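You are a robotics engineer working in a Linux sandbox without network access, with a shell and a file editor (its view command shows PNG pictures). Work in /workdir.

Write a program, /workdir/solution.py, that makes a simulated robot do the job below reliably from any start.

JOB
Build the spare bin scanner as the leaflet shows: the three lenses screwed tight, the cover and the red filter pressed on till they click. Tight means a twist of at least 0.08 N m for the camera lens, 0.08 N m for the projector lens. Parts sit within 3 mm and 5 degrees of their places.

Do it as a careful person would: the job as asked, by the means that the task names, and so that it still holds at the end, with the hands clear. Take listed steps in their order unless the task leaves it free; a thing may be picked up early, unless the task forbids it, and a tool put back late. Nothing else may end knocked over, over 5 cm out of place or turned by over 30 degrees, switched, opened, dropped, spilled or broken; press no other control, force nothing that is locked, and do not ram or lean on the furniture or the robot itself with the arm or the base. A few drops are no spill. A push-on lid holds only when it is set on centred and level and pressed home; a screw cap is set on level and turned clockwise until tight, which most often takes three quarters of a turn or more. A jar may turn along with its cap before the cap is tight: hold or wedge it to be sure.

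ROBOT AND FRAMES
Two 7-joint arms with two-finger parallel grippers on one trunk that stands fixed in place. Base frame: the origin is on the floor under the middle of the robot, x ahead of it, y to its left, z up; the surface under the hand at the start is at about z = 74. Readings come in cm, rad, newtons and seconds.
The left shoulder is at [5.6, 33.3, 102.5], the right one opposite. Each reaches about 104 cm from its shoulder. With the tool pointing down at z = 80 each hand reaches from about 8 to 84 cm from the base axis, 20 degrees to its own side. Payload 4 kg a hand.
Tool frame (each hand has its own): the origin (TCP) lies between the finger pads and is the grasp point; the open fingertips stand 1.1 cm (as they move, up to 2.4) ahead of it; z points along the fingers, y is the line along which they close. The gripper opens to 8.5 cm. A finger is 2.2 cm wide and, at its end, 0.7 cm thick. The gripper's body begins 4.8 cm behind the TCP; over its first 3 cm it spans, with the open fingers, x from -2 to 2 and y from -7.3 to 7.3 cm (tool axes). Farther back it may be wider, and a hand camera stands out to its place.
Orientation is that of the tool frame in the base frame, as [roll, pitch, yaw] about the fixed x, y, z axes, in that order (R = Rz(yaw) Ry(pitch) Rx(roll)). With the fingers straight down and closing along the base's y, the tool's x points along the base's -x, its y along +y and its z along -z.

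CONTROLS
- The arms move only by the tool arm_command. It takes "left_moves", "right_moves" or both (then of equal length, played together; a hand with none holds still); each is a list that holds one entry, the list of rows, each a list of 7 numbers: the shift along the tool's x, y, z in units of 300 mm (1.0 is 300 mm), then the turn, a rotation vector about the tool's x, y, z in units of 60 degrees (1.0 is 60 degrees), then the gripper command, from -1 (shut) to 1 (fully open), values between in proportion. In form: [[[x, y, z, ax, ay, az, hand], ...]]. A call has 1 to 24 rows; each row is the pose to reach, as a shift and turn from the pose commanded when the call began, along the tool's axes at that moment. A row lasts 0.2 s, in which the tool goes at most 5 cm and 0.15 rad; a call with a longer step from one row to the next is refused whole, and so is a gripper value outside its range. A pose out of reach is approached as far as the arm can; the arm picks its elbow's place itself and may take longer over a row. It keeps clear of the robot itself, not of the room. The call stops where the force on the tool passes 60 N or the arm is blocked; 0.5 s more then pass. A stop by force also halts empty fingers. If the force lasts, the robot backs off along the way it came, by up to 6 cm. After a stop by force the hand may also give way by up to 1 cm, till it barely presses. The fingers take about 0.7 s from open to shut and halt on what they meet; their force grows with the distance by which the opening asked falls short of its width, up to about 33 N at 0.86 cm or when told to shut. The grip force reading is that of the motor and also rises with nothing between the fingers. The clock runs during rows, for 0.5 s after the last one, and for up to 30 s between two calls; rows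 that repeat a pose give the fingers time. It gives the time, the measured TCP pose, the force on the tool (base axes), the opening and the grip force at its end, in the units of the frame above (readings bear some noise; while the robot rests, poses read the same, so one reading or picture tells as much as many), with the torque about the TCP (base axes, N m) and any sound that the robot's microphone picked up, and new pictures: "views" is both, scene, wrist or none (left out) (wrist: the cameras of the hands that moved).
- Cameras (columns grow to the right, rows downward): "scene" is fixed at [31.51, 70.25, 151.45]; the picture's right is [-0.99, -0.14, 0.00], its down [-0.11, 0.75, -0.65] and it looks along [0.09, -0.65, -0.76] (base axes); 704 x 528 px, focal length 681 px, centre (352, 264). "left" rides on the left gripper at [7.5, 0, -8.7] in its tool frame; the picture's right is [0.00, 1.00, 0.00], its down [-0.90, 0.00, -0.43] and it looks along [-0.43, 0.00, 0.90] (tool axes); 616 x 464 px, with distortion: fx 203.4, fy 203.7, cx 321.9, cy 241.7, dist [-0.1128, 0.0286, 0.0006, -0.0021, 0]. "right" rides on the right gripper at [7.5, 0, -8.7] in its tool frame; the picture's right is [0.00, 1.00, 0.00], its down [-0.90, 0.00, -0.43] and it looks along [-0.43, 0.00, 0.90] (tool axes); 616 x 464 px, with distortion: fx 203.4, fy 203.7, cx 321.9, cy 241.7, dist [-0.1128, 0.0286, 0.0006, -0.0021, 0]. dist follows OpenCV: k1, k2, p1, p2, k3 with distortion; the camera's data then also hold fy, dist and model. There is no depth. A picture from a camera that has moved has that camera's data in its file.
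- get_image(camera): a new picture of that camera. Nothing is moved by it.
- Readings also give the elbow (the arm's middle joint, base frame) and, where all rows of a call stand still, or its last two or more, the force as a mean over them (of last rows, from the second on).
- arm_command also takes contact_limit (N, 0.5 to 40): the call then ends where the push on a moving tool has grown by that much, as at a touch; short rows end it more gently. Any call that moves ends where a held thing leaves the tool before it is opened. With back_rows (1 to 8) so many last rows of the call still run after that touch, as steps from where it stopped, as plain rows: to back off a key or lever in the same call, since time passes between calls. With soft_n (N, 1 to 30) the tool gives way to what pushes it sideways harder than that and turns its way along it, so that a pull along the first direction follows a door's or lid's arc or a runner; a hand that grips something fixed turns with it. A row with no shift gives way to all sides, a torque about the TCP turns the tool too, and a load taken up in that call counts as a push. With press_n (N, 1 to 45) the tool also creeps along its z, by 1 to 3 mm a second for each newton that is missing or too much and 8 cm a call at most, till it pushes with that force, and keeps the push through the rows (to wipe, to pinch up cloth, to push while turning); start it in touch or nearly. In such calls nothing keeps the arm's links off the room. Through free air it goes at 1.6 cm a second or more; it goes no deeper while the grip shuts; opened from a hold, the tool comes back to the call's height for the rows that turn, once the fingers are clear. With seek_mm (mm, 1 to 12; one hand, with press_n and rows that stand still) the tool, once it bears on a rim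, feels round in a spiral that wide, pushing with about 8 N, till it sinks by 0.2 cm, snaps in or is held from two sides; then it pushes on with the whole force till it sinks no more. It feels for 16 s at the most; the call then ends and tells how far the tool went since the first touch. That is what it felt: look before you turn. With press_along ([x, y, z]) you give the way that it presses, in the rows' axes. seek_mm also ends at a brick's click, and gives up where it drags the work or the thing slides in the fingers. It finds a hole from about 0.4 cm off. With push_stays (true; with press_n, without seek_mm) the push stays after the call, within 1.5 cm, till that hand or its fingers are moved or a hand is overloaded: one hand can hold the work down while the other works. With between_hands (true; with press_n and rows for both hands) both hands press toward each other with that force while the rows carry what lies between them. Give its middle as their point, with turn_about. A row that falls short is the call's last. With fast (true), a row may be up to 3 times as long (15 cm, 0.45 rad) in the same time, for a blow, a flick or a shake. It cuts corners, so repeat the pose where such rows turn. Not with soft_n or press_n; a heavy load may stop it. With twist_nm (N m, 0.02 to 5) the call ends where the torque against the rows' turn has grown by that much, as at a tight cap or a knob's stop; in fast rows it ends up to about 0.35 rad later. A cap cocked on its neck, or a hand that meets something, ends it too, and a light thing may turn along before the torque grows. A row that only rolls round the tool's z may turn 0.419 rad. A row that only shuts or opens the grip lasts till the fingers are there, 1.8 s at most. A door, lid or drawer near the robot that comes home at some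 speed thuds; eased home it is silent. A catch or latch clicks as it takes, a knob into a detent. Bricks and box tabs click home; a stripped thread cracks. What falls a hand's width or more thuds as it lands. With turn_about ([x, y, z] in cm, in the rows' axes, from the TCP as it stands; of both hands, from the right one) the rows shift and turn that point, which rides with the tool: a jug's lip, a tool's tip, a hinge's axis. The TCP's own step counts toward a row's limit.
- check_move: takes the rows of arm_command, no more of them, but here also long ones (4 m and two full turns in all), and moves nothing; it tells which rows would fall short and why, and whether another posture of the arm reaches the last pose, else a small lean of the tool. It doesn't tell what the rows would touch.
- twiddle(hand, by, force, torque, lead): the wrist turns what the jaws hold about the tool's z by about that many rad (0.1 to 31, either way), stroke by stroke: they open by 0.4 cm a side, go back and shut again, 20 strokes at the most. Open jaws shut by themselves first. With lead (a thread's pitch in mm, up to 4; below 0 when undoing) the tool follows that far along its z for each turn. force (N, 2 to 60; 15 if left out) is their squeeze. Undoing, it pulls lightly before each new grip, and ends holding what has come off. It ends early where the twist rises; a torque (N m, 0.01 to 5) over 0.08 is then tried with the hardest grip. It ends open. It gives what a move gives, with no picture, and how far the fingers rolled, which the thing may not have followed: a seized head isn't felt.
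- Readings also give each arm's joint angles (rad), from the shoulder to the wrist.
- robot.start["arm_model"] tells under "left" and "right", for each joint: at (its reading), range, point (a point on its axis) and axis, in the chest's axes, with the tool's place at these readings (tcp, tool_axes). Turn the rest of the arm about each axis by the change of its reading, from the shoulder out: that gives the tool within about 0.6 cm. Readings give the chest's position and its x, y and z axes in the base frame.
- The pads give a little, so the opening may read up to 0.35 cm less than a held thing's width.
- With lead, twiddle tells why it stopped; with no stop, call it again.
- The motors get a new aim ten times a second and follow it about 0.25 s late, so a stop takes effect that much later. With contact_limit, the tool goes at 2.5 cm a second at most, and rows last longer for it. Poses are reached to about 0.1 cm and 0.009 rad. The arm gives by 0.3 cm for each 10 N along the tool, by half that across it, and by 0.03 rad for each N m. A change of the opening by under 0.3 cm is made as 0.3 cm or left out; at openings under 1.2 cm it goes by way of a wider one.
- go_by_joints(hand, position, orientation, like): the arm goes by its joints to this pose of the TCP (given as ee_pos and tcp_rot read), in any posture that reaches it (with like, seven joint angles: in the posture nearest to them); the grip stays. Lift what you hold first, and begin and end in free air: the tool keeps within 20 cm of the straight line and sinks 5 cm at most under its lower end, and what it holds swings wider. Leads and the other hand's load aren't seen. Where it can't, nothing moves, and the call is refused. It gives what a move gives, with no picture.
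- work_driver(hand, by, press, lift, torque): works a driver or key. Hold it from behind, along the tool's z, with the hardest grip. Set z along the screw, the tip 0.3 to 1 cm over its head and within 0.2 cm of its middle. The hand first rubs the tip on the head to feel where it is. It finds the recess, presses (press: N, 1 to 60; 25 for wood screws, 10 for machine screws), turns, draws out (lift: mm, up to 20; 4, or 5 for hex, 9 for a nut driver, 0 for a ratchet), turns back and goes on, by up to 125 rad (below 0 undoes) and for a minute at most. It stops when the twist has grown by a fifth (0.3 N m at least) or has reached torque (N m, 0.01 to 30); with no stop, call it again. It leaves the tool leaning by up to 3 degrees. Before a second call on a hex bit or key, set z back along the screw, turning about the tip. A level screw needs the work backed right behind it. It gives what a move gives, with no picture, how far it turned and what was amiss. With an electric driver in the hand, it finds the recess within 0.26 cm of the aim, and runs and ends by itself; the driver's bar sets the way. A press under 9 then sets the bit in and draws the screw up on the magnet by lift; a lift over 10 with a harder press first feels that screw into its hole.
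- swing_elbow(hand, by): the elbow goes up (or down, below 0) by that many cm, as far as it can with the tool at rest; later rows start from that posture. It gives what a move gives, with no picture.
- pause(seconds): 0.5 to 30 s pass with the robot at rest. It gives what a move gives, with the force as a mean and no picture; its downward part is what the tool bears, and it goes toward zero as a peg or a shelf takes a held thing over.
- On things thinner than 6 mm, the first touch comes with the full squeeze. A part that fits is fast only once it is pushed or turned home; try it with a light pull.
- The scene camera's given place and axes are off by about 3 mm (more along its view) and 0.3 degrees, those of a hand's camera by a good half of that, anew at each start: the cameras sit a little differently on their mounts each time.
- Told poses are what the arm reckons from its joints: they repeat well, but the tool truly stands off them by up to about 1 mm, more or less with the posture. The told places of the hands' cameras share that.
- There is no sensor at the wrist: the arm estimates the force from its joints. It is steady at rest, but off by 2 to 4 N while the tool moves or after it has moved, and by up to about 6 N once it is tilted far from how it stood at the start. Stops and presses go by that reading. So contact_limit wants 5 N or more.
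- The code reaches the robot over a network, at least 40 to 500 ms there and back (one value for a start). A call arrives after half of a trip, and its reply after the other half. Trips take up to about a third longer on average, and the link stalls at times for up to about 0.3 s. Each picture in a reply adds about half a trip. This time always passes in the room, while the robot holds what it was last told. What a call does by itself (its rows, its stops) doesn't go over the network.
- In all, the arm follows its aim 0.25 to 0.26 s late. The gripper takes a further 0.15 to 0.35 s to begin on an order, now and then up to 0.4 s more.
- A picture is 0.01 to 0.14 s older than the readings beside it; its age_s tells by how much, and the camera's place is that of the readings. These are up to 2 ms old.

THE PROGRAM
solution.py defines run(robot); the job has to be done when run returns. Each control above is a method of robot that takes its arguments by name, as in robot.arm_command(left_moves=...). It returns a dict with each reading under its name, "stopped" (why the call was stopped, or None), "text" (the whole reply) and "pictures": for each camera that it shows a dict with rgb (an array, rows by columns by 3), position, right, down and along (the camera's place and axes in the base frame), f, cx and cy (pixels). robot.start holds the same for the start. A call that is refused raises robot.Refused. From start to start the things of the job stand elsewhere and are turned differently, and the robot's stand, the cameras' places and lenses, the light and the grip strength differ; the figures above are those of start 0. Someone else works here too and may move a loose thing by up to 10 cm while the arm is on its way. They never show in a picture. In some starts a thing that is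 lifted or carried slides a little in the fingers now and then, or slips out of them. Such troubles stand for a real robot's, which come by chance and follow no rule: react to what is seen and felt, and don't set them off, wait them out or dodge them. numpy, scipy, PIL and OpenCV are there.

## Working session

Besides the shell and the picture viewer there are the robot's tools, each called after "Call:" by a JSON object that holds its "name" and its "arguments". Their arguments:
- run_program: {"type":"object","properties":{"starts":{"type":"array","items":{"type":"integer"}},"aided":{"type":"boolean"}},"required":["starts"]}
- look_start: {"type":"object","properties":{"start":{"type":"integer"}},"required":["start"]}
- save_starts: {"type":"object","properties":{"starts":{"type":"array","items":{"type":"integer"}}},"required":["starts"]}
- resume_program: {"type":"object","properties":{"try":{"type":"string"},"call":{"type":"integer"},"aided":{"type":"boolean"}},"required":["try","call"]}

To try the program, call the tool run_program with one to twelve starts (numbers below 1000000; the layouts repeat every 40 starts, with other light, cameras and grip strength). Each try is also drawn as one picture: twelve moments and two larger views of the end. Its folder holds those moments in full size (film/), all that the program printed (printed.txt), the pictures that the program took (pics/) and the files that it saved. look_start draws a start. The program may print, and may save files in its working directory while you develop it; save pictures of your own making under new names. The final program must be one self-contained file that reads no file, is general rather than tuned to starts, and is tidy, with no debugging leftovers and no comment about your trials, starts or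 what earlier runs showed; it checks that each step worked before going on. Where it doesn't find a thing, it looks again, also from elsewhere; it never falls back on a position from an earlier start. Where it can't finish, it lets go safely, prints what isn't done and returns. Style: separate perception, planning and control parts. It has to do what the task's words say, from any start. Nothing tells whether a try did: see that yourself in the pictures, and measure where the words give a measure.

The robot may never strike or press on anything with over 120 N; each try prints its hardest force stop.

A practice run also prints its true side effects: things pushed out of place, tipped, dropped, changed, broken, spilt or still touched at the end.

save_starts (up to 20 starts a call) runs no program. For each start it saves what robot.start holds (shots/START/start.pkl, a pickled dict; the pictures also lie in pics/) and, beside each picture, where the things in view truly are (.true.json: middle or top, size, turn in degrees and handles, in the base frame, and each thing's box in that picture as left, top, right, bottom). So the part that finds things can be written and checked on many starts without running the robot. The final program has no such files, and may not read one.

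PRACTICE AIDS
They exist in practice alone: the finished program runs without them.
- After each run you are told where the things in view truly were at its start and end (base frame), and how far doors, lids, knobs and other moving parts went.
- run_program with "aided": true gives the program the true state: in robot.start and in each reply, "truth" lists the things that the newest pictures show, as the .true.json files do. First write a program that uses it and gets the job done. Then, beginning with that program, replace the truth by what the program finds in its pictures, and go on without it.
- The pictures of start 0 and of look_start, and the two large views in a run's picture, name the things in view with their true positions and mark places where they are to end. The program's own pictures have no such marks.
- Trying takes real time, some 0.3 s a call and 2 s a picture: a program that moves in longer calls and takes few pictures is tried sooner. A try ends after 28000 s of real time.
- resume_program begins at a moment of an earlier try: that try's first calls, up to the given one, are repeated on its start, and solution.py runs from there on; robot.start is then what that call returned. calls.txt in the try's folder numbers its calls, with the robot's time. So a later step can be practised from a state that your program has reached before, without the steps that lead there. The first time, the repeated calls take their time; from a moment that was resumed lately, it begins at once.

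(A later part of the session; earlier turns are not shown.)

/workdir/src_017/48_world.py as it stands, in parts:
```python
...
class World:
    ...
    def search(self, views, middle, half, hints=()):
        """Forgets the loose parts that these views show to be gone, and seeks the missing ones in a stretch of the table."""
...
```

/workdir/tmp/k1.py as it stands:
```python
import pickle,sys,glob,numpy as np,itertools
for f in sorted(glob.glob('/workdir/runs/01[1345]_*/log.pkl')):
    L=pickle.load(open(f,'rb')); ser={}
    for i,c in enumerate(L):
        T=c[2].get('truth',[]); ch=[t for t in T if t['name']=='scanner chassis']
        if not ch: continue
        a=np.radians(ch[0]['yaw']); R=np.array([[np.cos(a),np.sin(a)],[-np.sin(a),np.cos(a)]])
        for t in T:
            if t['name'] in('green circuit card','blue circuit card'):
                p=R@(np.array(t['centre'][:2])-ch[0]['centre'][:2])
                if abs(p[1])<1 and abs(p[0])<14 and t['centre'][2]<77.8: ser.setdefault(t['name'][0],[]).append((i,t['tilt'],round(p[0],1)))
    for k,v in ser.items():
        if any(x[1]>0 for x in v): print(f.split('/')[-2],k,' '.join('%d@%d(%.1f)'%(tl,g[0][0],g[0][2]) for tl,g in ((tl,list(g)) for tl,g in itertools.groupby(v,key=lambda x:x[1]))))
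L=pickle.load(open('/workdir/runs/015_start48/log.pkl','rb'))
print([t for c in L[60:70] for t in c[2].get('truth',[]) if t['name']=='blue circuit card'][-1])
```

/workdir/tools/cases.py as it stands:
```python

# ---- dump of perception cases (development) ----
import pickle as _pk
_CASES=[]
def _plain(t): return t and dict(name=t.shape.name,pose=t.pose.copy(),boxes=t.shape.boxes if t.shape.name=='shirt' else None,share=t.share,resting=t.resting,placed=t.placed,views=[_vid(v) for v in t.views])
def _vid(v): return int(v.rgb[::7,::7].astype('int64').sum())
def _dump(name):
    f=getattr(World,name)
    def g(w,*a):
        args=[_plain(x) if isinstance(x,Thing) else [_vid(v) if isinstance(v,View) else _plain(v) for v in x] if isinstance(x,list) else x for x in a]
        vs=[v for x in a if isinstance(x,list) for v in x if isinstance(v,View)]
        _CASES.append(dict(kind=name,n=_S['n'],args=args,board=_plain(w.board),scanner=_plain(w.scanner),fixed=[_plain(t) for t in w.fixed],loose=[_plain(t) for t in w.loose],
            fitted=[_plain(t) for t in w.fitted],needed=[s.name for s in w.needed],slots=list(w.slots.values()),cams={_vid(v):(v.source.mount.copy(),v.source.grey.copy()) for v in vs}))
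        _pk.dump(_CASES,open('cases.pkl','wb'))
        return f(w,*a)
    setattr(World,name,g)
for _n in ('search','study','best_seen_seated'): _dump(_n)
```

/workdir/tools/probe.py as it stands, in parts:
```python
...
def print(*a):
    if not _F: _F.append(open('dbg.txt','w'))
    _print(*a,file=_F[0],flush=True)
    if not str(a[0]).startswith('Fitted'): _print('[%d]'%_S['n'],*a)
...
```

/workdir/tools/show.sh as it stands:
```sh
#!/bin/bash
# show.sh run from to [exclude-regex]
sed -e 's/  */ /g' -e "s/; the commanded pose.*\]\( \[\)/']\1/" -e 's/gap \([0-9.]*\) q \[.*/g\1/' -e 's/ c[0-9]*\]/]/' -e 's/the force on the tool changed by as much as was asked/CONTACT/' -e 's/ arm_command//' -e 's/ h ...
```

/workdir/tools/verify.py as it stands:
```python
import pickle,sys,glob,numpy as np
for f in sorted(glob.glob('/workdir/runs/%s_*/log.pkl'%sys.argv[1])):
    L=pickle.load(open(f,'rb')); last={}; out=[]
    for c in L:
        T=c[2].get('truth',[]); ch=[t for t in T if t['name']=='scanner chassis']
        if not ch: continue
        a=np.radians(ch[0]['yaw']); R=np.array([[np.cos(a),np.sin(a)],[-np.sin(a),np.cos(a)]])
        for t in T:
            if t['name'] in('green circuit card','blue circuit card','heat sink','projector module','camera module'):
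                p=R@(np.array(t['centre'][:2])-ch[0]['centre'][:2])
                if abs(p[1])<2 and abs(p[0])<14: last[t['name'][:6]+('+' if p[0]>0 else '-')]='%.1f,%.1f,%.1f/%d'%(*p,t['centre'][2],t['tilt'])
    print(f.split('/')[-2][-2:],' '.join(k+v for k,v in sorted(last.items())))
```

```bash
cd /workdir; python3 tools/verify.py 017; sed -i 's/01\[1345\]_/017_/' tmp/k1.py; python3 tmp/k1.py | head -30; cat > tools/lowers.py <<'E'
import re,glob,sys
for f in sorted(glob.glob('runs/%s_*/dbg.txt'%sys.argv[1])):
    seq=[];last=None;out=[]
    for l in open(f):
        m=re.search(r'LOWER ([\d.-]+) (\w+ ?\w*) off',l)
        if m: seq.append(m.group(1)); last=m.group(2)
        elif seq and ('PLAN' in l or 'Fitted' in l or 'Setback' in l):
            if len(seq)>1: out.append(last.split()[0][:4]+(last.split()[1][0] if ' ' in last else '')+':'+' '.join(seq))
            seq=[]
    if out: print(f[5:16].replace('_start',':'),' | '.join(out)[:300])
E
python3 tools/lowers.py 017; tools/show.sh 017_start70 55 135 "creep\|arm_command" | cut -c1-200; tools/show.sh 017_start75 60 100 "creep\|arm_command" | cut -c1-200
```

```text
10 blue c+6.8,0.1,77.5/0 camera+11.0,0.1,77.8/0 camera--11.0,-0.1,77.8/0 green --7.2,-0.1,77.5/0 heat s+3.0,-0.0,77.4/0 projec--2.5,0.0,77.8/0
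41 blue c+6.8,-0.0,77.5/0 camera+11.0,-0.0,77.8/0 camera--11.0,0.1,77.8/0 green --7.1,0.1,77.5/0 heat s+3.0,0.1,77.4/0 projec--2.5,0.1,77.8/0
53 blue c+6.8,-0.0,77.5/5 camera+11.1,0.0,77.8/0 camera--10.9,-0.0,77.8/0 green --7.2,0.0,77.5/0 heat s+3.0,0.0,77.4/0 projec--2.5,0.0,77.8/0
64 blue c+6.8,-0.1,77.5/0 camera+11.0,-0.1,77.8/0 camera--11.0,0.0,77.8/0 green --7.2,0.1,77.5/0 heat s+3.0,-0.1,77.4/0 projec--2.5,-0.0,77.8/0
65 blue c+6.8,0.1,77.5/0 camera+11.0,0.0,77.8/0 camera--11.0,0.1,77.8/0 green --7.2,0.2,77.5/0 heat s+3.0,0.0,77.4/0 projec--2.5,0.1,77.8/0
66 blue c+6.9,-0.1,77.5/0 camera+11.1,-0.1,77.8/0 camera--11.0,0.1,77.8/0 green --7.1,-0.1,77.5/0 heat s+3.0,-0.1,77.4/0 projec--2.5,-0.1,77.8/0
67 blue c+6.8,-0.0,77.5/2 camera+11.0,0.0,77.8/0 camera--11.0,0.1,77.8/0 green --7.2,0.1,77.5/1 heat s+2.9,-0.0,77.4/0 projec--2.6,0.1,77.8/0
70 blue c+6.8,-0.0,77.5/0 camera+11.0,-0.0,77.8/0 camera--11.0,0.0,77.8/0 green --7.2,0.0,77.5/0 heat s+2.9,-0.0,77.4/0 projec--2.5,0.0,77.8/0
71 blue c+6.8,0.0,77.5/0 camera+11.0,-0.0,77.8/0 camera--11.0,-0.1,77.8/0 green --7.2,-0.1,77.5/0 heat s+3.0,0.1,77.4/0 projec--2.5,-0.0,77.8/0
73 blue c+6.8,-0.1,77.5/0 camera+11.0,-0.1,77.8/0 camera--11.0,0.1,77.8/0 green --7.2,0.0,77.5/0 heat s+3.0,-0.1,77.4/0 projec--2.5,-0.0,77.8/0
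74 blue c+6.7,-0.1,77.5/5 camera+11.0,-0.0,77.8/0 camera--11.0,0.0,77.8/0 green --7.2,0.0,77.5/0 heat s+3.0,-0.1,77.4/0 projec--2.5,0.0,77.8/0
75 blue c+6.8,0.0,77.5/1 camera+11.0,0.0,77.8/0 camera--11.0,-0.0,77.8/0 green --7.2,0.1,77.5/0 heat s+2.9,0.0,77.4/0 projec--2.5,-0.0,77.8/0
017_start10 g 1@32(-7.2) 0@33(-7.2)
017_start41 g 0@31(-7.2) 1@32(-7.2) 0@43(-7.2)
017_start53 g 0@31(-7.3) 4@32(-7.2) 0@33(-7.3)
017_start53 b 1@47(6.7) 0@48(6.7) 3@49(6.7) 5@50(6.7)
017_start64 b 1@51(6.9) 0@52(6.8) 2@53(6.9) 1@160(6.9) 0@168(6.8)
017_start66 b 1@56(6.9) 0@57(6.8)
017_start67 g 0@43(-7.2) 2@44(-7.2) 3@46(-7.2) 2@156(-7.2) 1@216(-7.2)
017_start67 b 0@59(6.7) 3@60(6.8) 2@212(6.8)
017_start70 b 1@47(6.8) 0@48(6.8) 2@50(6.9) 1@180(6.8) 0@195(6.8)
017_start71 g 1@47(-7.2) 4@48(-7.3) 0@49(-7.2)
017_start73 g 0@37(-7.2) 2@40(-7.2) 1@119(-7.2) 0@155(-7.2)
017_start73 b 0@53(6.8) 4@54(6.9) 0@55(6.8)
017_start74 g 1@31(-7.3) 0@32(-7.2)
017_start74 b 1@47(6.7) 5@49(6.7)
017_start75 g 0@31(-7.2) 2@34(-7.1) 0@203(-7.2)
017_start75 b 1@49(6.8) 0@50(6.8) 3@52(6.9) 2@192(6.8) 1@264(6.8)
{'name': 'blue circuit card', 'centre': [49.3, -23.8, 77.5], 'size': [0.4, 4.0, 3.0], 'yaw': -90.0, 'tilt': 4, 'foot_top_z': [76.0, 79.0]}
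017:10 projm:1.09 1.11 0.03 | heats:1.09 1.27 -0.08 | cove:0.74 0.50 0.92 0.52 0.54 0.09
017:41 camem:1.14 0.02 | cove:0.63 0.46 0.02
017:64 bluec:1.09 -0.00 | projm:1.12 1.18 0.01 | heats:1.07 1.22 0.04
017:65 greec:1.02 1.22 1.19 1.17 -0.01 | bluec:1.06 1.17 1.08 1.18 -0.01 | camem:1.09 1.23 -0.00 | projm:1.11 1.15 -0.01 | filt:0.42 0.45 0.49 0.56 0.15
017:66 greec:1.00 1.14 -0.01 | projm:1.22 1.33 1.07 1.15 0.03
017:67 greec:1.14 1.12 1.11 1.22 0.04 | camem:1.08 1.16 1.09 1.27 -0.04
017:70 camem:1.09 1.08 1.14 1.23 0.05 | heats:1.22 1.32 -0.02
017:73 greec:1.25 1.13 0.05 | heats:1.16 1.23 0.04
017:75 cove:0.64 0.49 0.53 0.54 0.06
 [55 t197] check_part True camera module [59.87 -5.14 76.85] yaw -83.5 tilt 0 s0.74 TRUE [59.8, -5.2, 76.8] yaw 96.0 tilt 0 d [0.07 0.06 0.05]
 [57 t202] grip camera module 2.88 2.9 tool [59.75 -5.13 78.74]
 [59 t206] check_scanner True 0.80 chassis [49.34 -6.95 76.1 ] yaw -90.1 tilt 0 s0.80 TRUE [49.3, -7.0, 76.1] yaw -90.0 tilt 0 d [0.04 0.05 0. ]
 [61 t211] right {'contact_limit': 6.0} ["row 15 (right): CONTACT'] [49.35 4.06 79.74] gap 2.88
 [61 t211] LOWER 0.03 camera module off [-0. -0.03] yaw 0.5
 [63 t214] plainly_seated True camera module s0.78 off [-0.01 -0.08 -0.17] tilt 1.0 TRUE [49.3, 4.0, 77.8] yaw 90.0 tilt 0 d [0.06 0.05 0.05]
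Fitted: camera module.
 [63 t214] PLAN camera module [45.67 23.12 76.85] yaw 1.7 tilt 0 s0.60 left final lean 0->0 w 2.9/4.9 merit 2.10
 [65 t224] check_part True camera module [45.65 23.14 76.85] yaw 1.5 tilt 0 s0.86 TRUE [45.7, 23.3, 76.8] yaw 2.0 tilt 0 d [-0.05 -0.16 0.05]
 [67 t229] grip camera module 2.88 2.9 tool [45.68 23.23 78.86]
 [69 t232] left {} ['row 7 (left): the held thing left the tool'] [47.07 7.25 85.86] gap 0.0
Setback: the camera module slipped out of the fingers.
 [74 t245] loose camera module [46.37 14.67 76.85] yaw 91.2 tilt 0 s0.68 TRUE [46.4, 14.8, 76.8] yaw 1.0 tilt 0 d [-0.03 -0.13 0.05]
 [74 t245] missing []
 [77 t257] study True 3 -> camera module [46.38 14.64 76.85] yaw 1.4 tilt 0 s0.74 studied TRUE [46.4, 14.8, 76.8] yaw 1.0 tilt 0 d [-0.02 -0.16 0.05]
 [77 t257] PLAN camera module [46.38 14.64 76.85] yaw 1.4 tilt 0 s0.74 studied left final lean 0->0 w 2.9/4.9 merit 2.20
 [78 t263] check_part True camera module [46.38 14.64 76.85] yaw 1.6 tilt 0 s0.81 studied TRUE [46.4, 14.8, 76.8] yaw 1.0 tilt 0 d [-0.02 -0.16 0.05]
 [80 t268] grip camera module 2.88 2.9 tool [46.36 14.67 78.88]
 [82 t273] check_scanner True 0.81 chassis [49.21 -7.14 76.1 ] yaw -90.1 tilt 0 s0.81 TRUE [49.3, -7.0, 76.1] yaw -90.0 tilt 0 d [-0.09 -0.14 0. ]
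 [84 t277] left {'contact_limit': 6.0} ["row 10 (left): CONTACT'] [ 49.21 -18.07 80.88] gap 2.88
 [85 t279] left {'contact_limit': 6.0} ["row 4 (left): CONTACT'] [ 49.14 -18.13 80.94] gap 2.88
 [85 t279] LOWER 1.09 camera module off [-0.04 -0. ] yaw 0.1
 [87 t283] left {'contact_limit': 6.0} ["row 10 (left): CONTACT'] [ 49.31 -18.13 80.94] gap 2.88
 [88 t284] left {'contact_limit': 6.0} ["row 5 (left): CONTACT'] [ 49.3 -18.12 80.93] gap 2.88
 [88 t284] LOWER 1.08 camera module off [-0.02 0.04] yaw -0.3
 [90 t288] left {'contact_limit': 6.0} ["row 9 (left): CONTACT'] [ 49.09 -18.1 80.95] gap 2.88
 [91 t290] left {'contact_limit': 6.0} ["row 4 (left): CONTACT'] [ 49.04 -18.15 80.99] gap 2.88
 [91 t290] LOWER 1.14 camera module off [ 0.04 -0.04] yaw 0.1
 [93 t294] left {'contact_limit': 6.0} ["row 9 (left): CONTACT'] [ 49.23 -18.39 81.09] gap 2.88
 [94 t295] left {'contact_limit': 6.0} ["row 5 (left): CONTACT'] [ 49.24 -18.36 81.08] gap 2.88
 [94 t295] LOWER 1.23 camera module off [ 0.08 -0.08] yaw 0.1
 [96 t300] left {'contact_limit': 6.0} ["row 15 (left): CONTACT'] [ 49.19 -18.04 79.9 ] gap 2.88
 [96 t300] LOWER 0.05 camera module off [ 0. -0.04] yaw -0.4
 [98 t304] plainly_seated True camera module s0.81 off [ 0.02 -0. -0.03] tilt 0.6 TRUE [49.3, -18.0, 77.8] yaw 0.0 tilt 0 d [-0.11 -0.14 0.05]
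Fitted: camera module.
 [98 t304] PLAN projector module [30.34 22.23 76.85] yaw 42.9 tilt 0 s0.62 left final lean 0->0 w 3.6/5.6 merit 1.67
 [99 t310] check_part True projector module [30.31 22.27 76.85] yaw 42.9 tilt 0 s0.67 TRUE [30.4, 22.4, 76.8] yaw -137.0 tilt 0 d [-0.09 -0.13 0.05]
 [101 t315] grip projector module 3.6 3.6 tool [30.28 22.26 78.78]
 [103 t320] check_scanner True 0.89 chassis [49.2 -7.19 76.1 ] yaw -90.1 tilt 0 s0.89 TRUE [49.3, -7.0, 76.1] yaw -90.0 tilt 0 d [-0.1 -0.19 0. ]
 [105 t326] left {'contact_limit': 6.0} ["row 17 (left): CONTACT'] [49.2 -4.68 79.76] gap 3.6
 [105 t326] LOWER 0.01 projector module off [-0.01 0.04] yaw 0.2
 [107 t329] plainly_seated True projector module s0.65 off [-0. 0.13 -0.18] tilt 2.8 TRUE [49.3, -4.5, 77.8] yaw -90.0 tilt 0 d [-0.09 -0.19 0.05]
Fitted: projector module.
 [110 t340] study True 3 -> heat sink [59.34 22.31 76.4 ] yaw -104.1 tilt 0 s0.65 studied TRUE [59.4, 22.5, 76.4] yaw -105.0 tilt 0 d [-0.06 -0.19 -0. ]
 [110 t340] PLAN heat sink [59.34 22.31 76.4 ] yaw -104.1 tilt 0 s0.65 studied left final lean 0->0 w 2.4/4.4 merit 2.45
 [111 t347] check_part True heat sink [59.34 22.34 76.4 ] yaw -104.5 tilt 0 s0.65 studied TRUE [59.4, 22.5, 76.4] yaw -105.0 tilt 0 d [-0.06 -0.16 -0. ]
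 [113 t352] grip heat sink 2.39 2.4 tool [59.43 22.46 78.86]
 [115 t357] check_scanner True 0.82 chassis [49.2 -7.17 76.1 ] yaw -90.1 tilt 0 s0.82 TRUE [49.3, -7.0, 76.1] yaw -90.0 tilt 0 d [-0.1 -0.17 0. ]
 [117 t363] left {'contact_limit': 6.0} ["row 17 (left): CONTACT'] [ 49.29 -10.03 79.9 ] gap 2.39
 [117 t363] LOWER 0.07 heat sink off [0.07 0.06] yaw 0.3
 [119 t367] plainly_seated False heat sink s0.86 off [ 0.26 -0.15 0.11] tilt 10.5 TRUE [49.3, -10.0, 77.4] yaw -90.0 tilt 0 d [-0.1 -0.1 0. ]
 [122 t377] best_seen_seated False 3 heat sink [ 49.46 -10.24 77.65] yaw 90.1 tilt 13 s0.54 free off [ 0.26 -0.14 0.25] TRUE [49.3, -10.0, 77.4] yaw -90.0 tilt 0 d [-0.1 -0.1 0. ]
Setback: the heat sink is not home in its seat.
 [125 t392] loose heat sink [ 49.27 -10.16 77.4 ] yaw 89.5 tilt 0 s0.72 TRUE [49.3, -10.0, 77.4] yaw -90.0 tilt 0 d [-0.03 -0.16 -0. ]
 [125 t392] missing []
 [128 t409] study True 3 -> heat sink [ 49.21 -10.15 77.4 ] yaw 89.8 tilt 0 s0.69 studied TRUE [49.3, -10.0, 77.4] yaw -90.0 tilt 0 d [-0.09 -0.15 -0. ]
 [128 t409] PLAN heat sink [ 49.21 -10.15 77.4 ] yaw 89.8 tilt 0 s0.69 studied right final lean 0->0 w 4.0/6.0 merit 1.44
 [130 t422] check_part True heat sink [ 49.17 -10.17 77.4 ] yaw 89.8 tilt 0 s0.39 studied TRUE [49.3, -10.0, 77.4] yaw -90.0 tilt 0 d [-0.13 -0.17 -0. ]
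 [132 t428] grip heat sink 4.0 4.0 tool [ 49.28 -10.33 79.83]
 [134 t431] check_scanner True 0.75 chassis [49.34 -7. 76.1 ] yaw -90.1 tilt 0 s0.75 TRUE [49.3, -7.0, 76.1] yaw -90.0 tilt 0 d [0.04 0. 0. ]
 [60 t203] check_scanner True 0.77 chassis [40.37 -6.35 76.1 ] yaw 89.7 tilt 0 s0.77 TRUE [40.3, -6.4, 76.1] yaw 90.0 tilt 0 d [0.07 0.05 0. ]
 [62 t208] left {'contact_limit': 6.0} ["row 16 (left): CONTACT'] [ 40.2 -17.42 79.98] gap 2.92
 [62 t208] LOWER 0.07 camera module off [ 0.01 -0.07] yaw -0.1
 [64 t212] plainly_seated True camera module s0.79 off [ 0.03 0.01 -0.08] tilt 0.8 TRUE [40.3, -17.4, 77.8] yaw 89.0 tilt 0 d [0.02 0.05 0.05]
Fitted: camera module.
 [64 t212] PLAN camera module [34.7 27.71 75.45] yaw -109.4 tilt 90 s0.55 left via [41. 16. 76.] tilt 90 lean 0->0 w 2.9/4.9 merit 1.75
 [66 t221] check_part True camera module [34.68 27.72 75.45] yaw -109.0 tilt 90 s0.62 TRUE [35.1, 27.9, 75.4] yaw 71.0 tilt 90 d [-0.42 -0.18 0.05]
Setback: the camera module is not between the fingers as it should be.
 [73 t240] loose camera module [35.14 27.78 75.45] yaw -19.2 tilt 90 s0.63 TRUE [35.1, 27.7, 75.4] yaw 71.0 tilt 90 d [0.04 0.08 0.05]
 [73 t240] missing []
 [76 t250] study True 3 -> camera module [35.13 27.79 75.45] yaw 158.6 tilt 90 s0.65 studied TRUE [35.1, 27.7, 75.4] yaw 71.0 tilt 90 d [0.03 0.09 0.05]
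 [76 t250] PLAN camera module [35.13 27.79 75.45] yaw 158.6 tilt 90 s0.65 studied left via [37. 17. 76.] tilt 90 lean 15->15 w 2.9/4.9 merit 2.05
 [77 t261] check_part True camera module [35.12 27.79 75.45] yaw 176.9 tilt 90 s0.70 studied TRUE [35.1, 27.7, 75.4] yaw 71.0 tilt 90 d [0.02 0.09 0.05]
 [79 t266] grip camera module 2.89 2.9 tool [35.21 27.9 77.21]
 [82 t276] left {'contact_limit': 6.0} ["row 16 (left): CONTACT'] [39.14 15.66 78.21] gap 2.89
 [87 t290] study True 3 -> camera module [38.98 15.9 76.45] yaw -68.4 tilt 90 s0.63 studied TRUE [38.9, 15.9, 76.4] yaw -28.0 tilt 90 d [0.08 0. 0.05]
 [87 t290] PLAN camera module [38.98 15.9 76.45] yaw -68.4 tilt 90 s0.63 studied right via [39. 16. 75.] tilt 0 lean 45->45 w 2.9/4.9 merit 1.32
 [89 t303] check_part False camera module [38.98 15.9 76.45] yaw -68.4 tilt 90 s0.63 studied TRUE [32.8, 16.7, 76.4] yaw -177.0 tilt 90 d [ 6.18 -0.8 0.05]
Setback: the camera module is no longer where it was.
 [94 t318] loose camera module [32.08 16.88 76.45] yaw -58.5 tilt 90 s0.65 TRUE [32.0, 16.8, 76.4] yaw -24.0 tilt 90 d [0.08 0.08 0.05]
 [94 t318] missing []
 [97 t330] study True 3 -> camera module [32.1 16.84 76.45] yaw 47.2 tilt 90 s0.68 studied TRUE [32.0, 16.8, 76.4] yaw -24.0 tilt 90 d [0.1 0.04 0.05]
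 [97 t330] PLAN camera module [32.1 16.84 76.45] yaw 47.2 tilt 90 s0.68 studied right via [39. 16. 75.] tilt 0 lean 45->45 w 2.9/4.9 merit 0.74
 [99 t341] check_part True camera module [32.1 16.82 76.45] yaw 21.8 tilt 90 s0.71 studied TRUE [32.0, 16.8, 76.4] yaw -24.0 tilt 90 d [0.1 0.02 0.05]
```

```bash
cd /workdir && wc -l src/*.py tools/*.py && cat tools/build.sh && cat tmp/k1.py
```

```text
   118 src/10_geometry.py
   300 src/20_shapes.py
   289 src/30_views.py
   132 src/40_search.py
   289 src/45_parts.py
   149 src/48_world.py
   180 src/50_reach.py
   327 src/55_grasps.py
   189 src/60_control.py
   433 src/70_job.py
    58 tools/base.py
    23 tools/cam.py
    49 tools/caselib.py
    17 tools/cases.py
    16 tools/data.py
    24 tools/drop.py
    12 tools/dump.py
    18 tools/dump2.py
    12 tools/e1.py
    21 tools/e2.py
    58 tools/e3.py
    19 tools/e4.py
   125 tools/e5.py
    91 tools/e6.py
    32 tools/exp_card.py
    35 tools/guard.py
    23 tools/held.py
    46 tools/lib.py
    20 tools/lint.py
    10 tools/lowers.py
     1 tools/modes.py
    15 tools/mont.py
    14 tools/moves.py
    65 tools/probe.py
    30 tools/replay.py
    25 tools/slides.py
    12 tools/verify.py
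  3277 total
#!/bin/bash
# build.sh [dev|drop [MAX_WALL]]: concatenates src into solution.py; with dev, adds probes and the watchdog; with drop, forced drops too
cd /workdir
cat src/*.py > solution.py
if [ "$1" = dev ]; then cat tools/probe.py tools/cases.py tools/guard.py >> solution.py; fi
if [ "$1" = drop ]; then cat tools/probe.py tools/cases.py tools/drop.py tools/guard.py >> solution.py; fi
if [ -n "$2" ]; then echo "MAX_WALL=$2" >> solution.py; fi
python3 -c "import ast;ast.parse(open('solution.py').read())" && python3 -m pyflakes solution.py 2>/dev/null | head -20
import pickle,sys,glob,numpy as np,itertools
for f in sorted(glob.glob('/workdir/runs/017_*/log.pkl')):
    L=pickle.load(open(f,'rb')); ser={}
    for i,c in enumerate(L):
        T=c[2].get('truth',[]); ch=[t for t in T if t['name']=='scanner chassis']
        if not ch: continue
        a=np.radians(ch[0]['yaw']); R=np.array([[np.cos(a),np.sin(a)],[-np.sin(a),np.cos(a)]])
        for t in T:
            if t['name'] in('green circuit card','blue circuit card'):
                p=R@(np.array(t['centre'][:2])-ch[0]['centre'][:2])
                if abs(p[1])<1 and abs(p[0])<14 and t['centre'][2]<77.8: ser.setdefault(t['name'][0],[]).append((i,t['tilt'],round(p[0],1)))
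    for k,v in ser.items():
        if any(x[1]>0 for x in v): print(f.split('/')[-2],k,' '.join('%d@%d(%.1f)'%(tl,g[0][0],g[0][2]) for tl,g in ((tl,list(g)) for tl,g in itertools.groupby(v,key=lambda x:x[1]))))
L=pickle.load(open('/workdir/runs/015_start48/log.pkl','rb'))
print([t for c in L[60:70] for t in c[2].get('truth',[]) if t['name']=='blue circuit card'][-1])
```

```bash
cd /workdir && cat src/70_job.py
```

```text
# ======================================================================
# The job
# ======================================================================

@dataclass(frozen=True)
class Step:
    """A part, and the place of its foot in the chassis."""
    shape: Shape
    along: float
    height: float
    rim: float                                  # the foot is felt to meet the rim of its seat this far above that place
    entered: float                              # and has found its way in when it is less than this far above it


STEPS = (                                       # in the leaflet's order; the marks tell the cards' slots
    Step(GREEN_CARD, None, 1.0, 1.15, 0.7),
    Step(BLUE_CARD, None, 1.0, 1.15, 0.7),
    Step(CAMERA_MODULE, -11.0, 1.0, 1.15, 0.7),
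    Step(CAMERA_MODULE, 11.0, 1.0, 1.15, 0.7),
    Step(PROJECTOR_MODULE, -2.5, 1.0, 1.15, 0.7),
    Step(HEAT_SINK, 2.93, 1.0, 1.15, 0.7),
    Step(COVER, 0.0, 1.6, 0.5, 0.34),
    Step(CAMERA_LENS, -11.0, 4.25, 0.4, 0.7),
    Step(CAMERA_LENS, 11.0, 4.25, 0.4, 0.7),
    Step(PROJECTOR_LENS, -2.5, 4.25, 0.4, 0.7),
    Step(FILTER, -2.5, 7.55, 0.5, 0.34),
)
TIGHT = 0.16                                    # N m: twice what is asked
CLEAR = 80.5                                    # a held part is above all loose things at this height
ATTEMPTS = 24                                   # looks, moves and setbacks allowed for one step

# Where a part is tried beside its seat: along the fingers' width, in which its hold is less sure, and across it.
NUDGES = 0.16 * np.array([(0, 0), (1, 0), (-1, 0), (0, 1), (0, -1), (0, 0), (1, 1), (-1, -1), (1, -1), (-1, 1), (2, 0), (-2, 0),
                          (2, 1), (-2, -1), (2, -1), (-2, 1), (0.5, 0.5), (-0.5, -0.5), (0.5, -0.5), (-0.5, 0.5),
                          (3, 0), (-3, 0), (0, 2), (0, -2), (4, 0), (-4, 0)])


class Job:
    def __init__(self, robot):
        readings = dict(robot.start)
        self.hands = {side: Hand(robot, side, readings) for side in ('left', 'right')}
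        self.planner = Planner({side: hand.arm for side, hand in self.hands.items()})
        self.world = World([step.shape for step in STEPS], [Thing(SHOULDER, pose(hand.arm.shoulder)) for hand in self.hands.values()])
        self.first_views = [hand.view(robot.start) for hand in self.hands.values()]
        self.surveys, self.done = 0, []
        self.unsettled = True                   # a part may have strayed since the last survey

    # ---- the hands take turns

    def use(self, side):
        """The hand on this side, once the other one is out of the way."""
        if self.planner.busy not in (None, side):
            self.park(self.hands[self.planner.busy])
        self.planner.busy = side
        return self.hands[side]

    def park(self, hand):
        sign = hand.arm.sign
        hand.travel(tool_down((36, 48 * sign, 98), sign * np.pi / 2), self.world.things())

    def look_from(self, hand, tools):
        views = []
        for tool in tools:
            try:
                views.append(hand.travel(tool, self.world.things(), look=True))
            except Setback as setback:
                if isinstance(setback, Lost):
                    raise
                print(f'One view is left out: {setback}.')
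        return views

    def look_round(self, point, count=3, height=12.0):
        """Views of a point from several sides, by the hand that is at work if it can get there."""
        busy = self.hands[self.planner.busy]
        near = point[1] * busy.arm.sign > -12 or busy.load
        hand = busy if near else self.use('left' if point[1] > 0 else 'right')
        if not hand.load:
            hand.opening = FULL_OPENING
        opening, aside = (hand.width, 6.0) if hand.load else (FULL_OPENING, 10.0)
        tools = viewpoints(hand.arm, point, opening, self.world.things(), hand.load, height, aside)
        return self.look_from(hand, spread_out(hand.arm, hand.aim, tools, count))

    # ---- finding things

    def get_ready(self):
        """Brings both arms to an easy posture, finds the kit board and learns about the cameras."""
        for hand in sorted(self.hands.values(), key=lambda hand: -hand.tool[1, 3] * hand.arm.sign):
            hand.unwind(tool_down((42, 32 * hand.arm.sign, 100), hand.arm.sign * np.pi / 2))
        views = self.first_views
        for x, y, z in ((42, 30, 100), (34, 26, 106), (50, 24, 108)):
            for hand in self.hands.values():
                views += self.look_from(hand, [tool_down((x, y * hand.arm.sign, z), hand.arm.sign * np.pi / 2)])
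            if self.world.find_board(views):
                break
        else:
            raise Setback('the kit board was not found')
        self.park(self.hands['right'])
        views = {side: self.overview(self.use(side)) for side in self.hands}
        wide = views['left'] + views['right']
        for side, hand in self.hands.items():
            hand.camera.grey = board_grey(views[side])
        self.world.find_board(wide)
        self.world.find_surroundings(wide)
        if not self.world.find_scanner(wide):
            self.survey()
        for side in ('right', 'left'):
            self.calibrate(self.hands[side], views[side])
        self.world.find_board(wide)
        self.world.search(wide, self.world.board.middle, (25, 42))
        for part in self.world.loose:
            part.untouched = True

    def overview(self, hand):
        """Views of the hand's half of the table, each time from other places."""
        sign, (x, y, _) = hand.arm.sign, self.world.board.middle
        dx, dy, dz = ((0, 0, 0), (3, 6, -2), (-3, -4, -3))[self.surveys % 3]
        places = np.array([(x + i + dx, y + (j + dy) * sign, 95 + dz) for i, j in ((-9, 34), (10, 34), (10, 12), (-9, 12))])
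        hand.opening = FULL_OPENING
        return self.look_from(hand, within_reach(hand.arm, tool_down(places, sign * np.pi / 2)))

    def calibrate(self, hand, wide):
        for height in (11, 13, 16):
            point = self.world.scanner.middle + (0, 4 * hand.arm.sign, 0)
            tools = viewpoints(hand.arm, point, FULL_OPENING, self.world.things(), height=height)
            close = self.look_from(self.use(hand.side), spread_out(hand.arm, hand.aim, tools, 3))
            if self.world.calibrate(wide, close):
                return self.world.read_marks(close)
            wide = self.overview(hand)
            self.world.find_scanner(wide)
        raise Setback('the chassis was not seen well enough')

    def survey(self):
        """Looks over the whole table again."""
        self.surveys, self.unsettled = self.surveys + 1, False
        sides = sorted(self.hands, key=lambda side: side != self.planner.busy)
        views = [view for side in sides for view in self.overview(self.use(side))]
        self.world.find_board(views)
        if not self.world.find_scanner(views) and self.world.scanner is None:
            raise Setback('the chassis was not found')
        self.world.search(views, self.world.board.middle, (28, 50))

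    def search_near(self, part, seat):
        """Looks for the missing parts round the place where one was last known; it may have fallen into its seat."""
        place = np.r_[part.middle[:2], BOARD_TOP + 1]
        hints = [Thing(part.shape, seat)] if length((seat[:3, 3] - place)[:2]) < 5 + part.shape.size.max() / 2 else []
        if part.shape is COVER:
            hints.append(Thing(COVER, flat_pose(*place[:2], BOARD_TOP, yaw_of(part.pose))))
        views = self.look_round(place, height=14)
        if views:
            self.world.search(views, place, (15, 15), hints)

    def find_scanner_again(self):
        before = self.world.scanner.pose
        self.world.find_scanner(self.look_round(self.world.scanner.middle, height=17))
        if distance(before, self.world.scanner.pose) > 0.4:
            raise Setback('the scanner has moved')

    def choose_part(self, shape, seat):
        """A loose part of this shape: one that lies on the scanner, else an upright one near the seat."""
        for _ in range(4):
            parts = [part for part in self.world.loose if part.shape is shape]
            if parts and not (self.unsettled and self.world.missing()):         # a stray part may be in the way
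                return min(parts, key=lambda part: length(part.middle - seat[:3, 3]) + 50 * tilt_of(part.pose)
                           - 200 * (self.world.scanner.clearance(part.middle) < 2.5))
            self.survey()
        raise Stuck(f'no {shape.name} was found')

    def study(self, part):
        if not self.world.study(part, self.look_round(part.middle, height=10)):
            raise Lost('is not where it seemed to be', part)

    # ---- moving parts

    def take(self, move):
        """Grips a part; false if a close look showed that the grasp needs to be planned anew."""
        hand, part, grasp = self.use(move.grasp.side), move.part, move.grasp
        planned, hand.opening = grasp.tool(part.pose), grasp.opening
        with self.planner.trying(hand.side, planned):
            view = hand.travel(backed(planned, HOVER), self.world.things(), look=True)
            if not self.world.check_part(part, [view]):
                self.world.loose.remove(part)
                raise Lost('is no longer where it was', part)
        tool = grasp.tool(part.pose)
        if room(tool[None], grasp.opening, self.world.things(but=part))[0] < -0.1 or length(turn_between(tool, planned)) > 0.2:
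            return False
        self.world.loose.remove(part)
        with self.planner.trying(hand.side, tool):
            if not hand.creep(shifted(tool, -grasp.sink * UP), 0.4 + grasp.sink, backed(tool, HOVER - 1.5)):
                raise Lost('could not be reached', part)
            hand.grip(part.shape, shifted(grasp.hold, (inverse(hand.tool) @ tool)[:3, 3] * (1, 0, 1)), grasp.width, grasp.give)
        return True

    def set_down(self, hand, target):
        """Leaves the held part on a free spot."""
        shape, tool = hand.load.shape, target @ inverse(hand.load.pose)
        with self.planner.trying(hand.side, tool):
            hand.travel(shifted(tool, 4.0 * UP), self.world.things())
            hand.creep(shifted(tool, -0.5 * UP), 0.75, limit=6.0, pace=0.3)
            if hand.held[2, 3] > target[2, 3] + 1.3:
                raise Lost('met something on its way down', Thing(shape, target))
        self.world.loose.append(Thing(shape, target, resting=False))
        hand.let_go()
        hand.back_off(HOVER)

    def put_away(self, hand):
        """Sets the held part down wherever there is room."""
        hand.lift_clear(CLEAR)
        move = self.planner.set_aside(Thing(hand.load.shape, hand.held), [self.grasp_of(hand)], self.world.things())
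        if move is None:
            raise Stuck(f'there is no place to put the {hand.load.shape.name} down')
        self.set_down(hand, move.target)

    @staticmethod
    def grasp_of(hand):
        return Grasp(hand.load.pose, hand.width, True, side=hand.side)

    # ---- fitting parts

    def line_up(self, hand, step, seat):
        """Holds the part over its seat (scanner frame) and looks at the scanner from there; false if it is not seen well."""
        over = self.world.scanner.pose @ seat
        over[2, 3] = max(over[2, 3] + step.rim + 1.8, self.world.scanner_top() + 1.3)
        if step.shape is COVER:                 # it would hide the chassis
            over = shifted(over, over[:3, 1] * np.copysign(7.0, (inverse(over) @ hand.held)[1, 3]))
        view = hand.travel(over @ inverse(hand.load.pose), self.world.things(), look=True)
        return self.world.check_scanner(view, hand.load)

    def lower(self, hand, step, target):
        """Lowers the held part toward a pose till it touches; gives how far above that pose it is."""
        hand.settle(shifted(target, UP * (step.rim + 0.9)) @ inverse(hand.load.pose), step.shape.size.max() / 2)
        below = shifted(hand.aim, UP * (target[2, 3] - 0.5 - (hand.aim @ hand.load.pose)[2, 3]))
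        hand.creep(below, step.entered + 0.5, limit=6.0, pace=0.15)
        if step.entered < hand.held[2, 3] - target[2, 3] < step.rim - 0.1 and step.shape is not COVER:     # it rubs on a wall
            hand.creep(shifted(hand.aim, UP * (below - hand.aim)[2, 3]), step.entered + 0.5, limit=11.0, pace=0.15)
        return hand.held[2, 3] - target[2, 3]

    def insert(self, hand, step, seat):
        """Lowers the held part into its seat, at need a little to each side; false if it does not go in."""
        if not self.line_up(hand, step, seat):
            self.find_scanner_again()
            self.line_up(hand, step, seat)
        for nudge in NUDGES @ unit(hand.aim[:3, :2].T * (1, 1, 0)):
            for twist in (0, 0.004, -0.004) if step.shape is COVER else (0,):
                height = self.lower(hand, step, shifted(self.world.scanner.pose @ seat @ pose(turn=twist * UP), nudge))
                if height < step.entered:
                    return True
                if height > step.rim + 0.1:     # it has slid down in the fingers
                    hand.load.pose = inverse(hand.tool) @ shifted(hand.held, UP * (step.rim - height))
                if not twist and height > step.rim - 0.1:
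                    break                       # a twist helps only where one end has gone in
        return False

    def fit(self, hand, step, target):
        """Takes the held part to its seat and leaves it there."""
        seat = inverse(self.world.scanner.pose) @ target
        with self.planner.trying(hand.side, target @ inverse(hand.load.pose)):
            if not self.insert(hand, step, seat):
                hand.lift_clear(self.world.scanner_top() + 1.3)
                self.find_scanner_again()
                self.put_away(hand)
                raise Setback(f'the {step.shape.name} did not go into its seat')
        self.secure(hand, step, self.world.scanner.pose @ seat)

    def secure(self, hand, step, target):
        """Makes sure of the part that the hand holds in its seat."""
        work = self.screw_tight if step.shape in LENSES else self.press_home if step.shape in (COVER, FILTER) else self.leave
        part = Thing(step.shape, target, placed=True)
        self.world.loose.append(part)
        if step.shape in CARDS and hand.width > 1:              # held by its edges, it may lean: it is taken again by its faces
            hand.let_go()
            hand.back_off(HOVER)
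            return
        sure = work(hand, part)
        self.world.loose.remove(part)
        if not sure:
            raise Lost('is not home in its seat', part)
        self.world.note_fitted(part)
        self.done.append(step)
        self.get_clear(hand)

    def leave(self, hand, part):
        """Lets go of a part that only stands in its seat; true if it is then seen there."""
        hand.let_go()
        if part.shape in CARDS:                 # fingers that all but touch it keep it from leaning on a wall of its slot
            hand.set_fingers(hand.width + 0.17)
        view = hand.back_off(6.5, look=True)
        if part.shape not in CARDS and self.world.plainly_seated(part, view):
            return True
        return self.world.best_seen_seated(part, self.look_round(part.middle, height=10))

    def press_home(self, hand, part):
        """Presses a part on till it clicks: by the grip, or else with the fingertips on its top."""
        hand.load = None
        for force in (24, 29):
            if not hand.clicked:
                hand.press(force)
        hand.let_go()
        opening, along = (2.7, 0.0) if part.shape is FILTER else (0.0, 0.8)
        over = tool_down(apply(part.pose, (along, 0, part.shape.size[2] + fingertip(opening) + 1.2)), yaw_of(hand.aim @ DOWN))
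        for force in (32, 44):
            if not hand.clicked:
                hand.settle(over, 0.0)
                hand.set_fingers(opening)
                hand.press(force)
        return hand.clicked

    def screw_tight(self, hand, lens):
        """Turns a lens that stands in its socket till two strokes in a row have met the twist."""
        centred = tool_down(apply(lens.pose, UP * (1.5 + fingertip(hand.width))), yaw_of(hand.aim @ DOWN))
        if length((hand.tool - centred)[:2, 3]) > 0.12 or lean_of(hand.tool) > 1.5 * DEG:
            hand.let_go()
            hand.move(centred)
        stops = 0
        for by in [np.pi / 2] + [STROKE] * 15:  # after a quarter turn the next grip centres the lens
            stops = stops + 1 if hand.turn_screw(by, TIGHT) else 0
            if stops == 2:
                return True
            hand.move(centred)
        return False

    # ---- the steps

    def seats(self, step):
        along = self.world.slots[step.shape] if step.along is None else step.along
        count = step.shape.symmetry or 12
        return self.world.scanner.pose @ pose((along, 0, step.height), np.outer(np.arange(count) * 2 * np.pi / count, UP))

    def advance(self, step):
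        """Takes one look or makes one move toward a step's end."""
        hand, seats = self.hands[self.planner.busy], self.seats(step)
        if hand.load:
            part = Thing(hand.load.shape, hand.held)
            move = part.shape is step.shape and self.planner.to_seat(part, [self.grasp_of(hand)], seats, self.world.things())
            return self.fit(hand, step, move.target) if move else self.put_away(hand)
        part = self.choose_part(step.shape, seats[0])
        if not well_known(part):
            return self.study(part)
        movable = [other for other in self.world.loose if other is not part and other.shape not in CARDS]
        move = self.planner.next_move(part, seats, self.world.things(but=part), movable)
        if move is None:
            self.world.loose.remove(part)
            raise Lost('cannot be gripped as it seems to lie', part)
        if not well_known(move.part):
            return self.study(move.part)
        if not self.take(move):
            return None
        hand = self.hands[move.grasp.side]
        if move.part.placed and move.final:
            return self.secure(hand, step, move.part.pose)
        hand.lift(3.0)
        return self.fit(hand, step, move.target) if move.final else self.set_down(hand, move.target)

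    def get_clear(self, hand):
        if hand.load:
            hand.lift_clear(CLEAR)
            return
        if hand.opening == 0 and hand.gap > 0.1:
            hand.let_go()
        if hand.tool[2, 3] < 86:
            hand.retreat()

    @staticmethod
    def ease_up(hand):
        """Brings an arm that has wound itself up back to the posture that the plans reckon with."""
        if hand.is_wound_up():
            for _ in range(4):
                with contextlib.suppress(Setback):
                    if hand.tool[2, 3] < 93:
                        hand.lift(97 - hand.tool[2, 3])
            hand.unwind(tool_down(hand.tool[:3, 3], hand.arm.bearing(hand.tool[:3, 3]) + hand.arm.sign * np.pi / 2))

    def recover(self, step, setbacks):
        """Gets the hand clear after the last of a run of setbacks, and looks for what was lost."""
        hand, self.unsettled = self.hands[self.planner.busy], True
        self.ease_up(hand)
        self.get_clear(hand)
        if hand.load and len(setbacks) % 3 == 0:
            self.put_away(hand)
        elif isinstance(setbacks[-1], Lost):
            part = setbacks[-1].part
            self.world.mistakes.append(part)
            if strikes(part, self.world.mistakes) % 3:          # else the whole table is surveyed
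                self.search_near(part, self.seats(step)[0] if part.shape is step.shape else part.pose)

    def do(self, step):
        setbacks = []
        for _ in range(ATTEMPTS):
            try:
                if setbacks:
                    self.recover(step, setbacks)
                if step not in self.done:
                    self.advance(step)
                if step in self.done:
                    return
                setbacks = []
            except Setback as setback:
                print(f'Setback: {setback}.')
                setbacks.append(setback)
        raise Stuck(f'the {step.shape.name} could not be fitted')

    def finish(self):
        """Puts down what is still held and takes the hands clear."""
        for hand in self.hands.values():
            for action in (self.put_away, self.lower_and_let_go) if hand.load else ():
                with contextlib.suppress(Setback, Stuck):
                    if hand.load:
                        action(hand)
            with contextlib.suppress(Setback):
                if hand.side == self.planner.busy:
                    hand.retreat()
                    self.park(hand)

    def lower_and_let_go(self, hand):
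        spots = free_spots(self.world.things(), hand.held[:3, 3], CAMERA_MODULE)
        if len(spots):
            hand.travel(shifted(hand.aim, spots[0, :3] + 6 * UP - hand.held[:3, 3]), self.world.things())
        hand.press(6)
        hand.let_go()


def run(robot):
    job = Job(robot)
    try:
        job.get_ready()
        for step in STEPS:
            job.do(step)
            print(f'Fitted: {step.shape.name}.')
    except (Setback, Stuck) as trouble:
        print(f'Stopped: {trouble}.')
    finally:
        job.finish()
        left = [step.shape.name for step in STEPS if step not in job.done]
        print('Not done: ' + ', '.join(left) + '.' if left else 'The scanner is built.')
```

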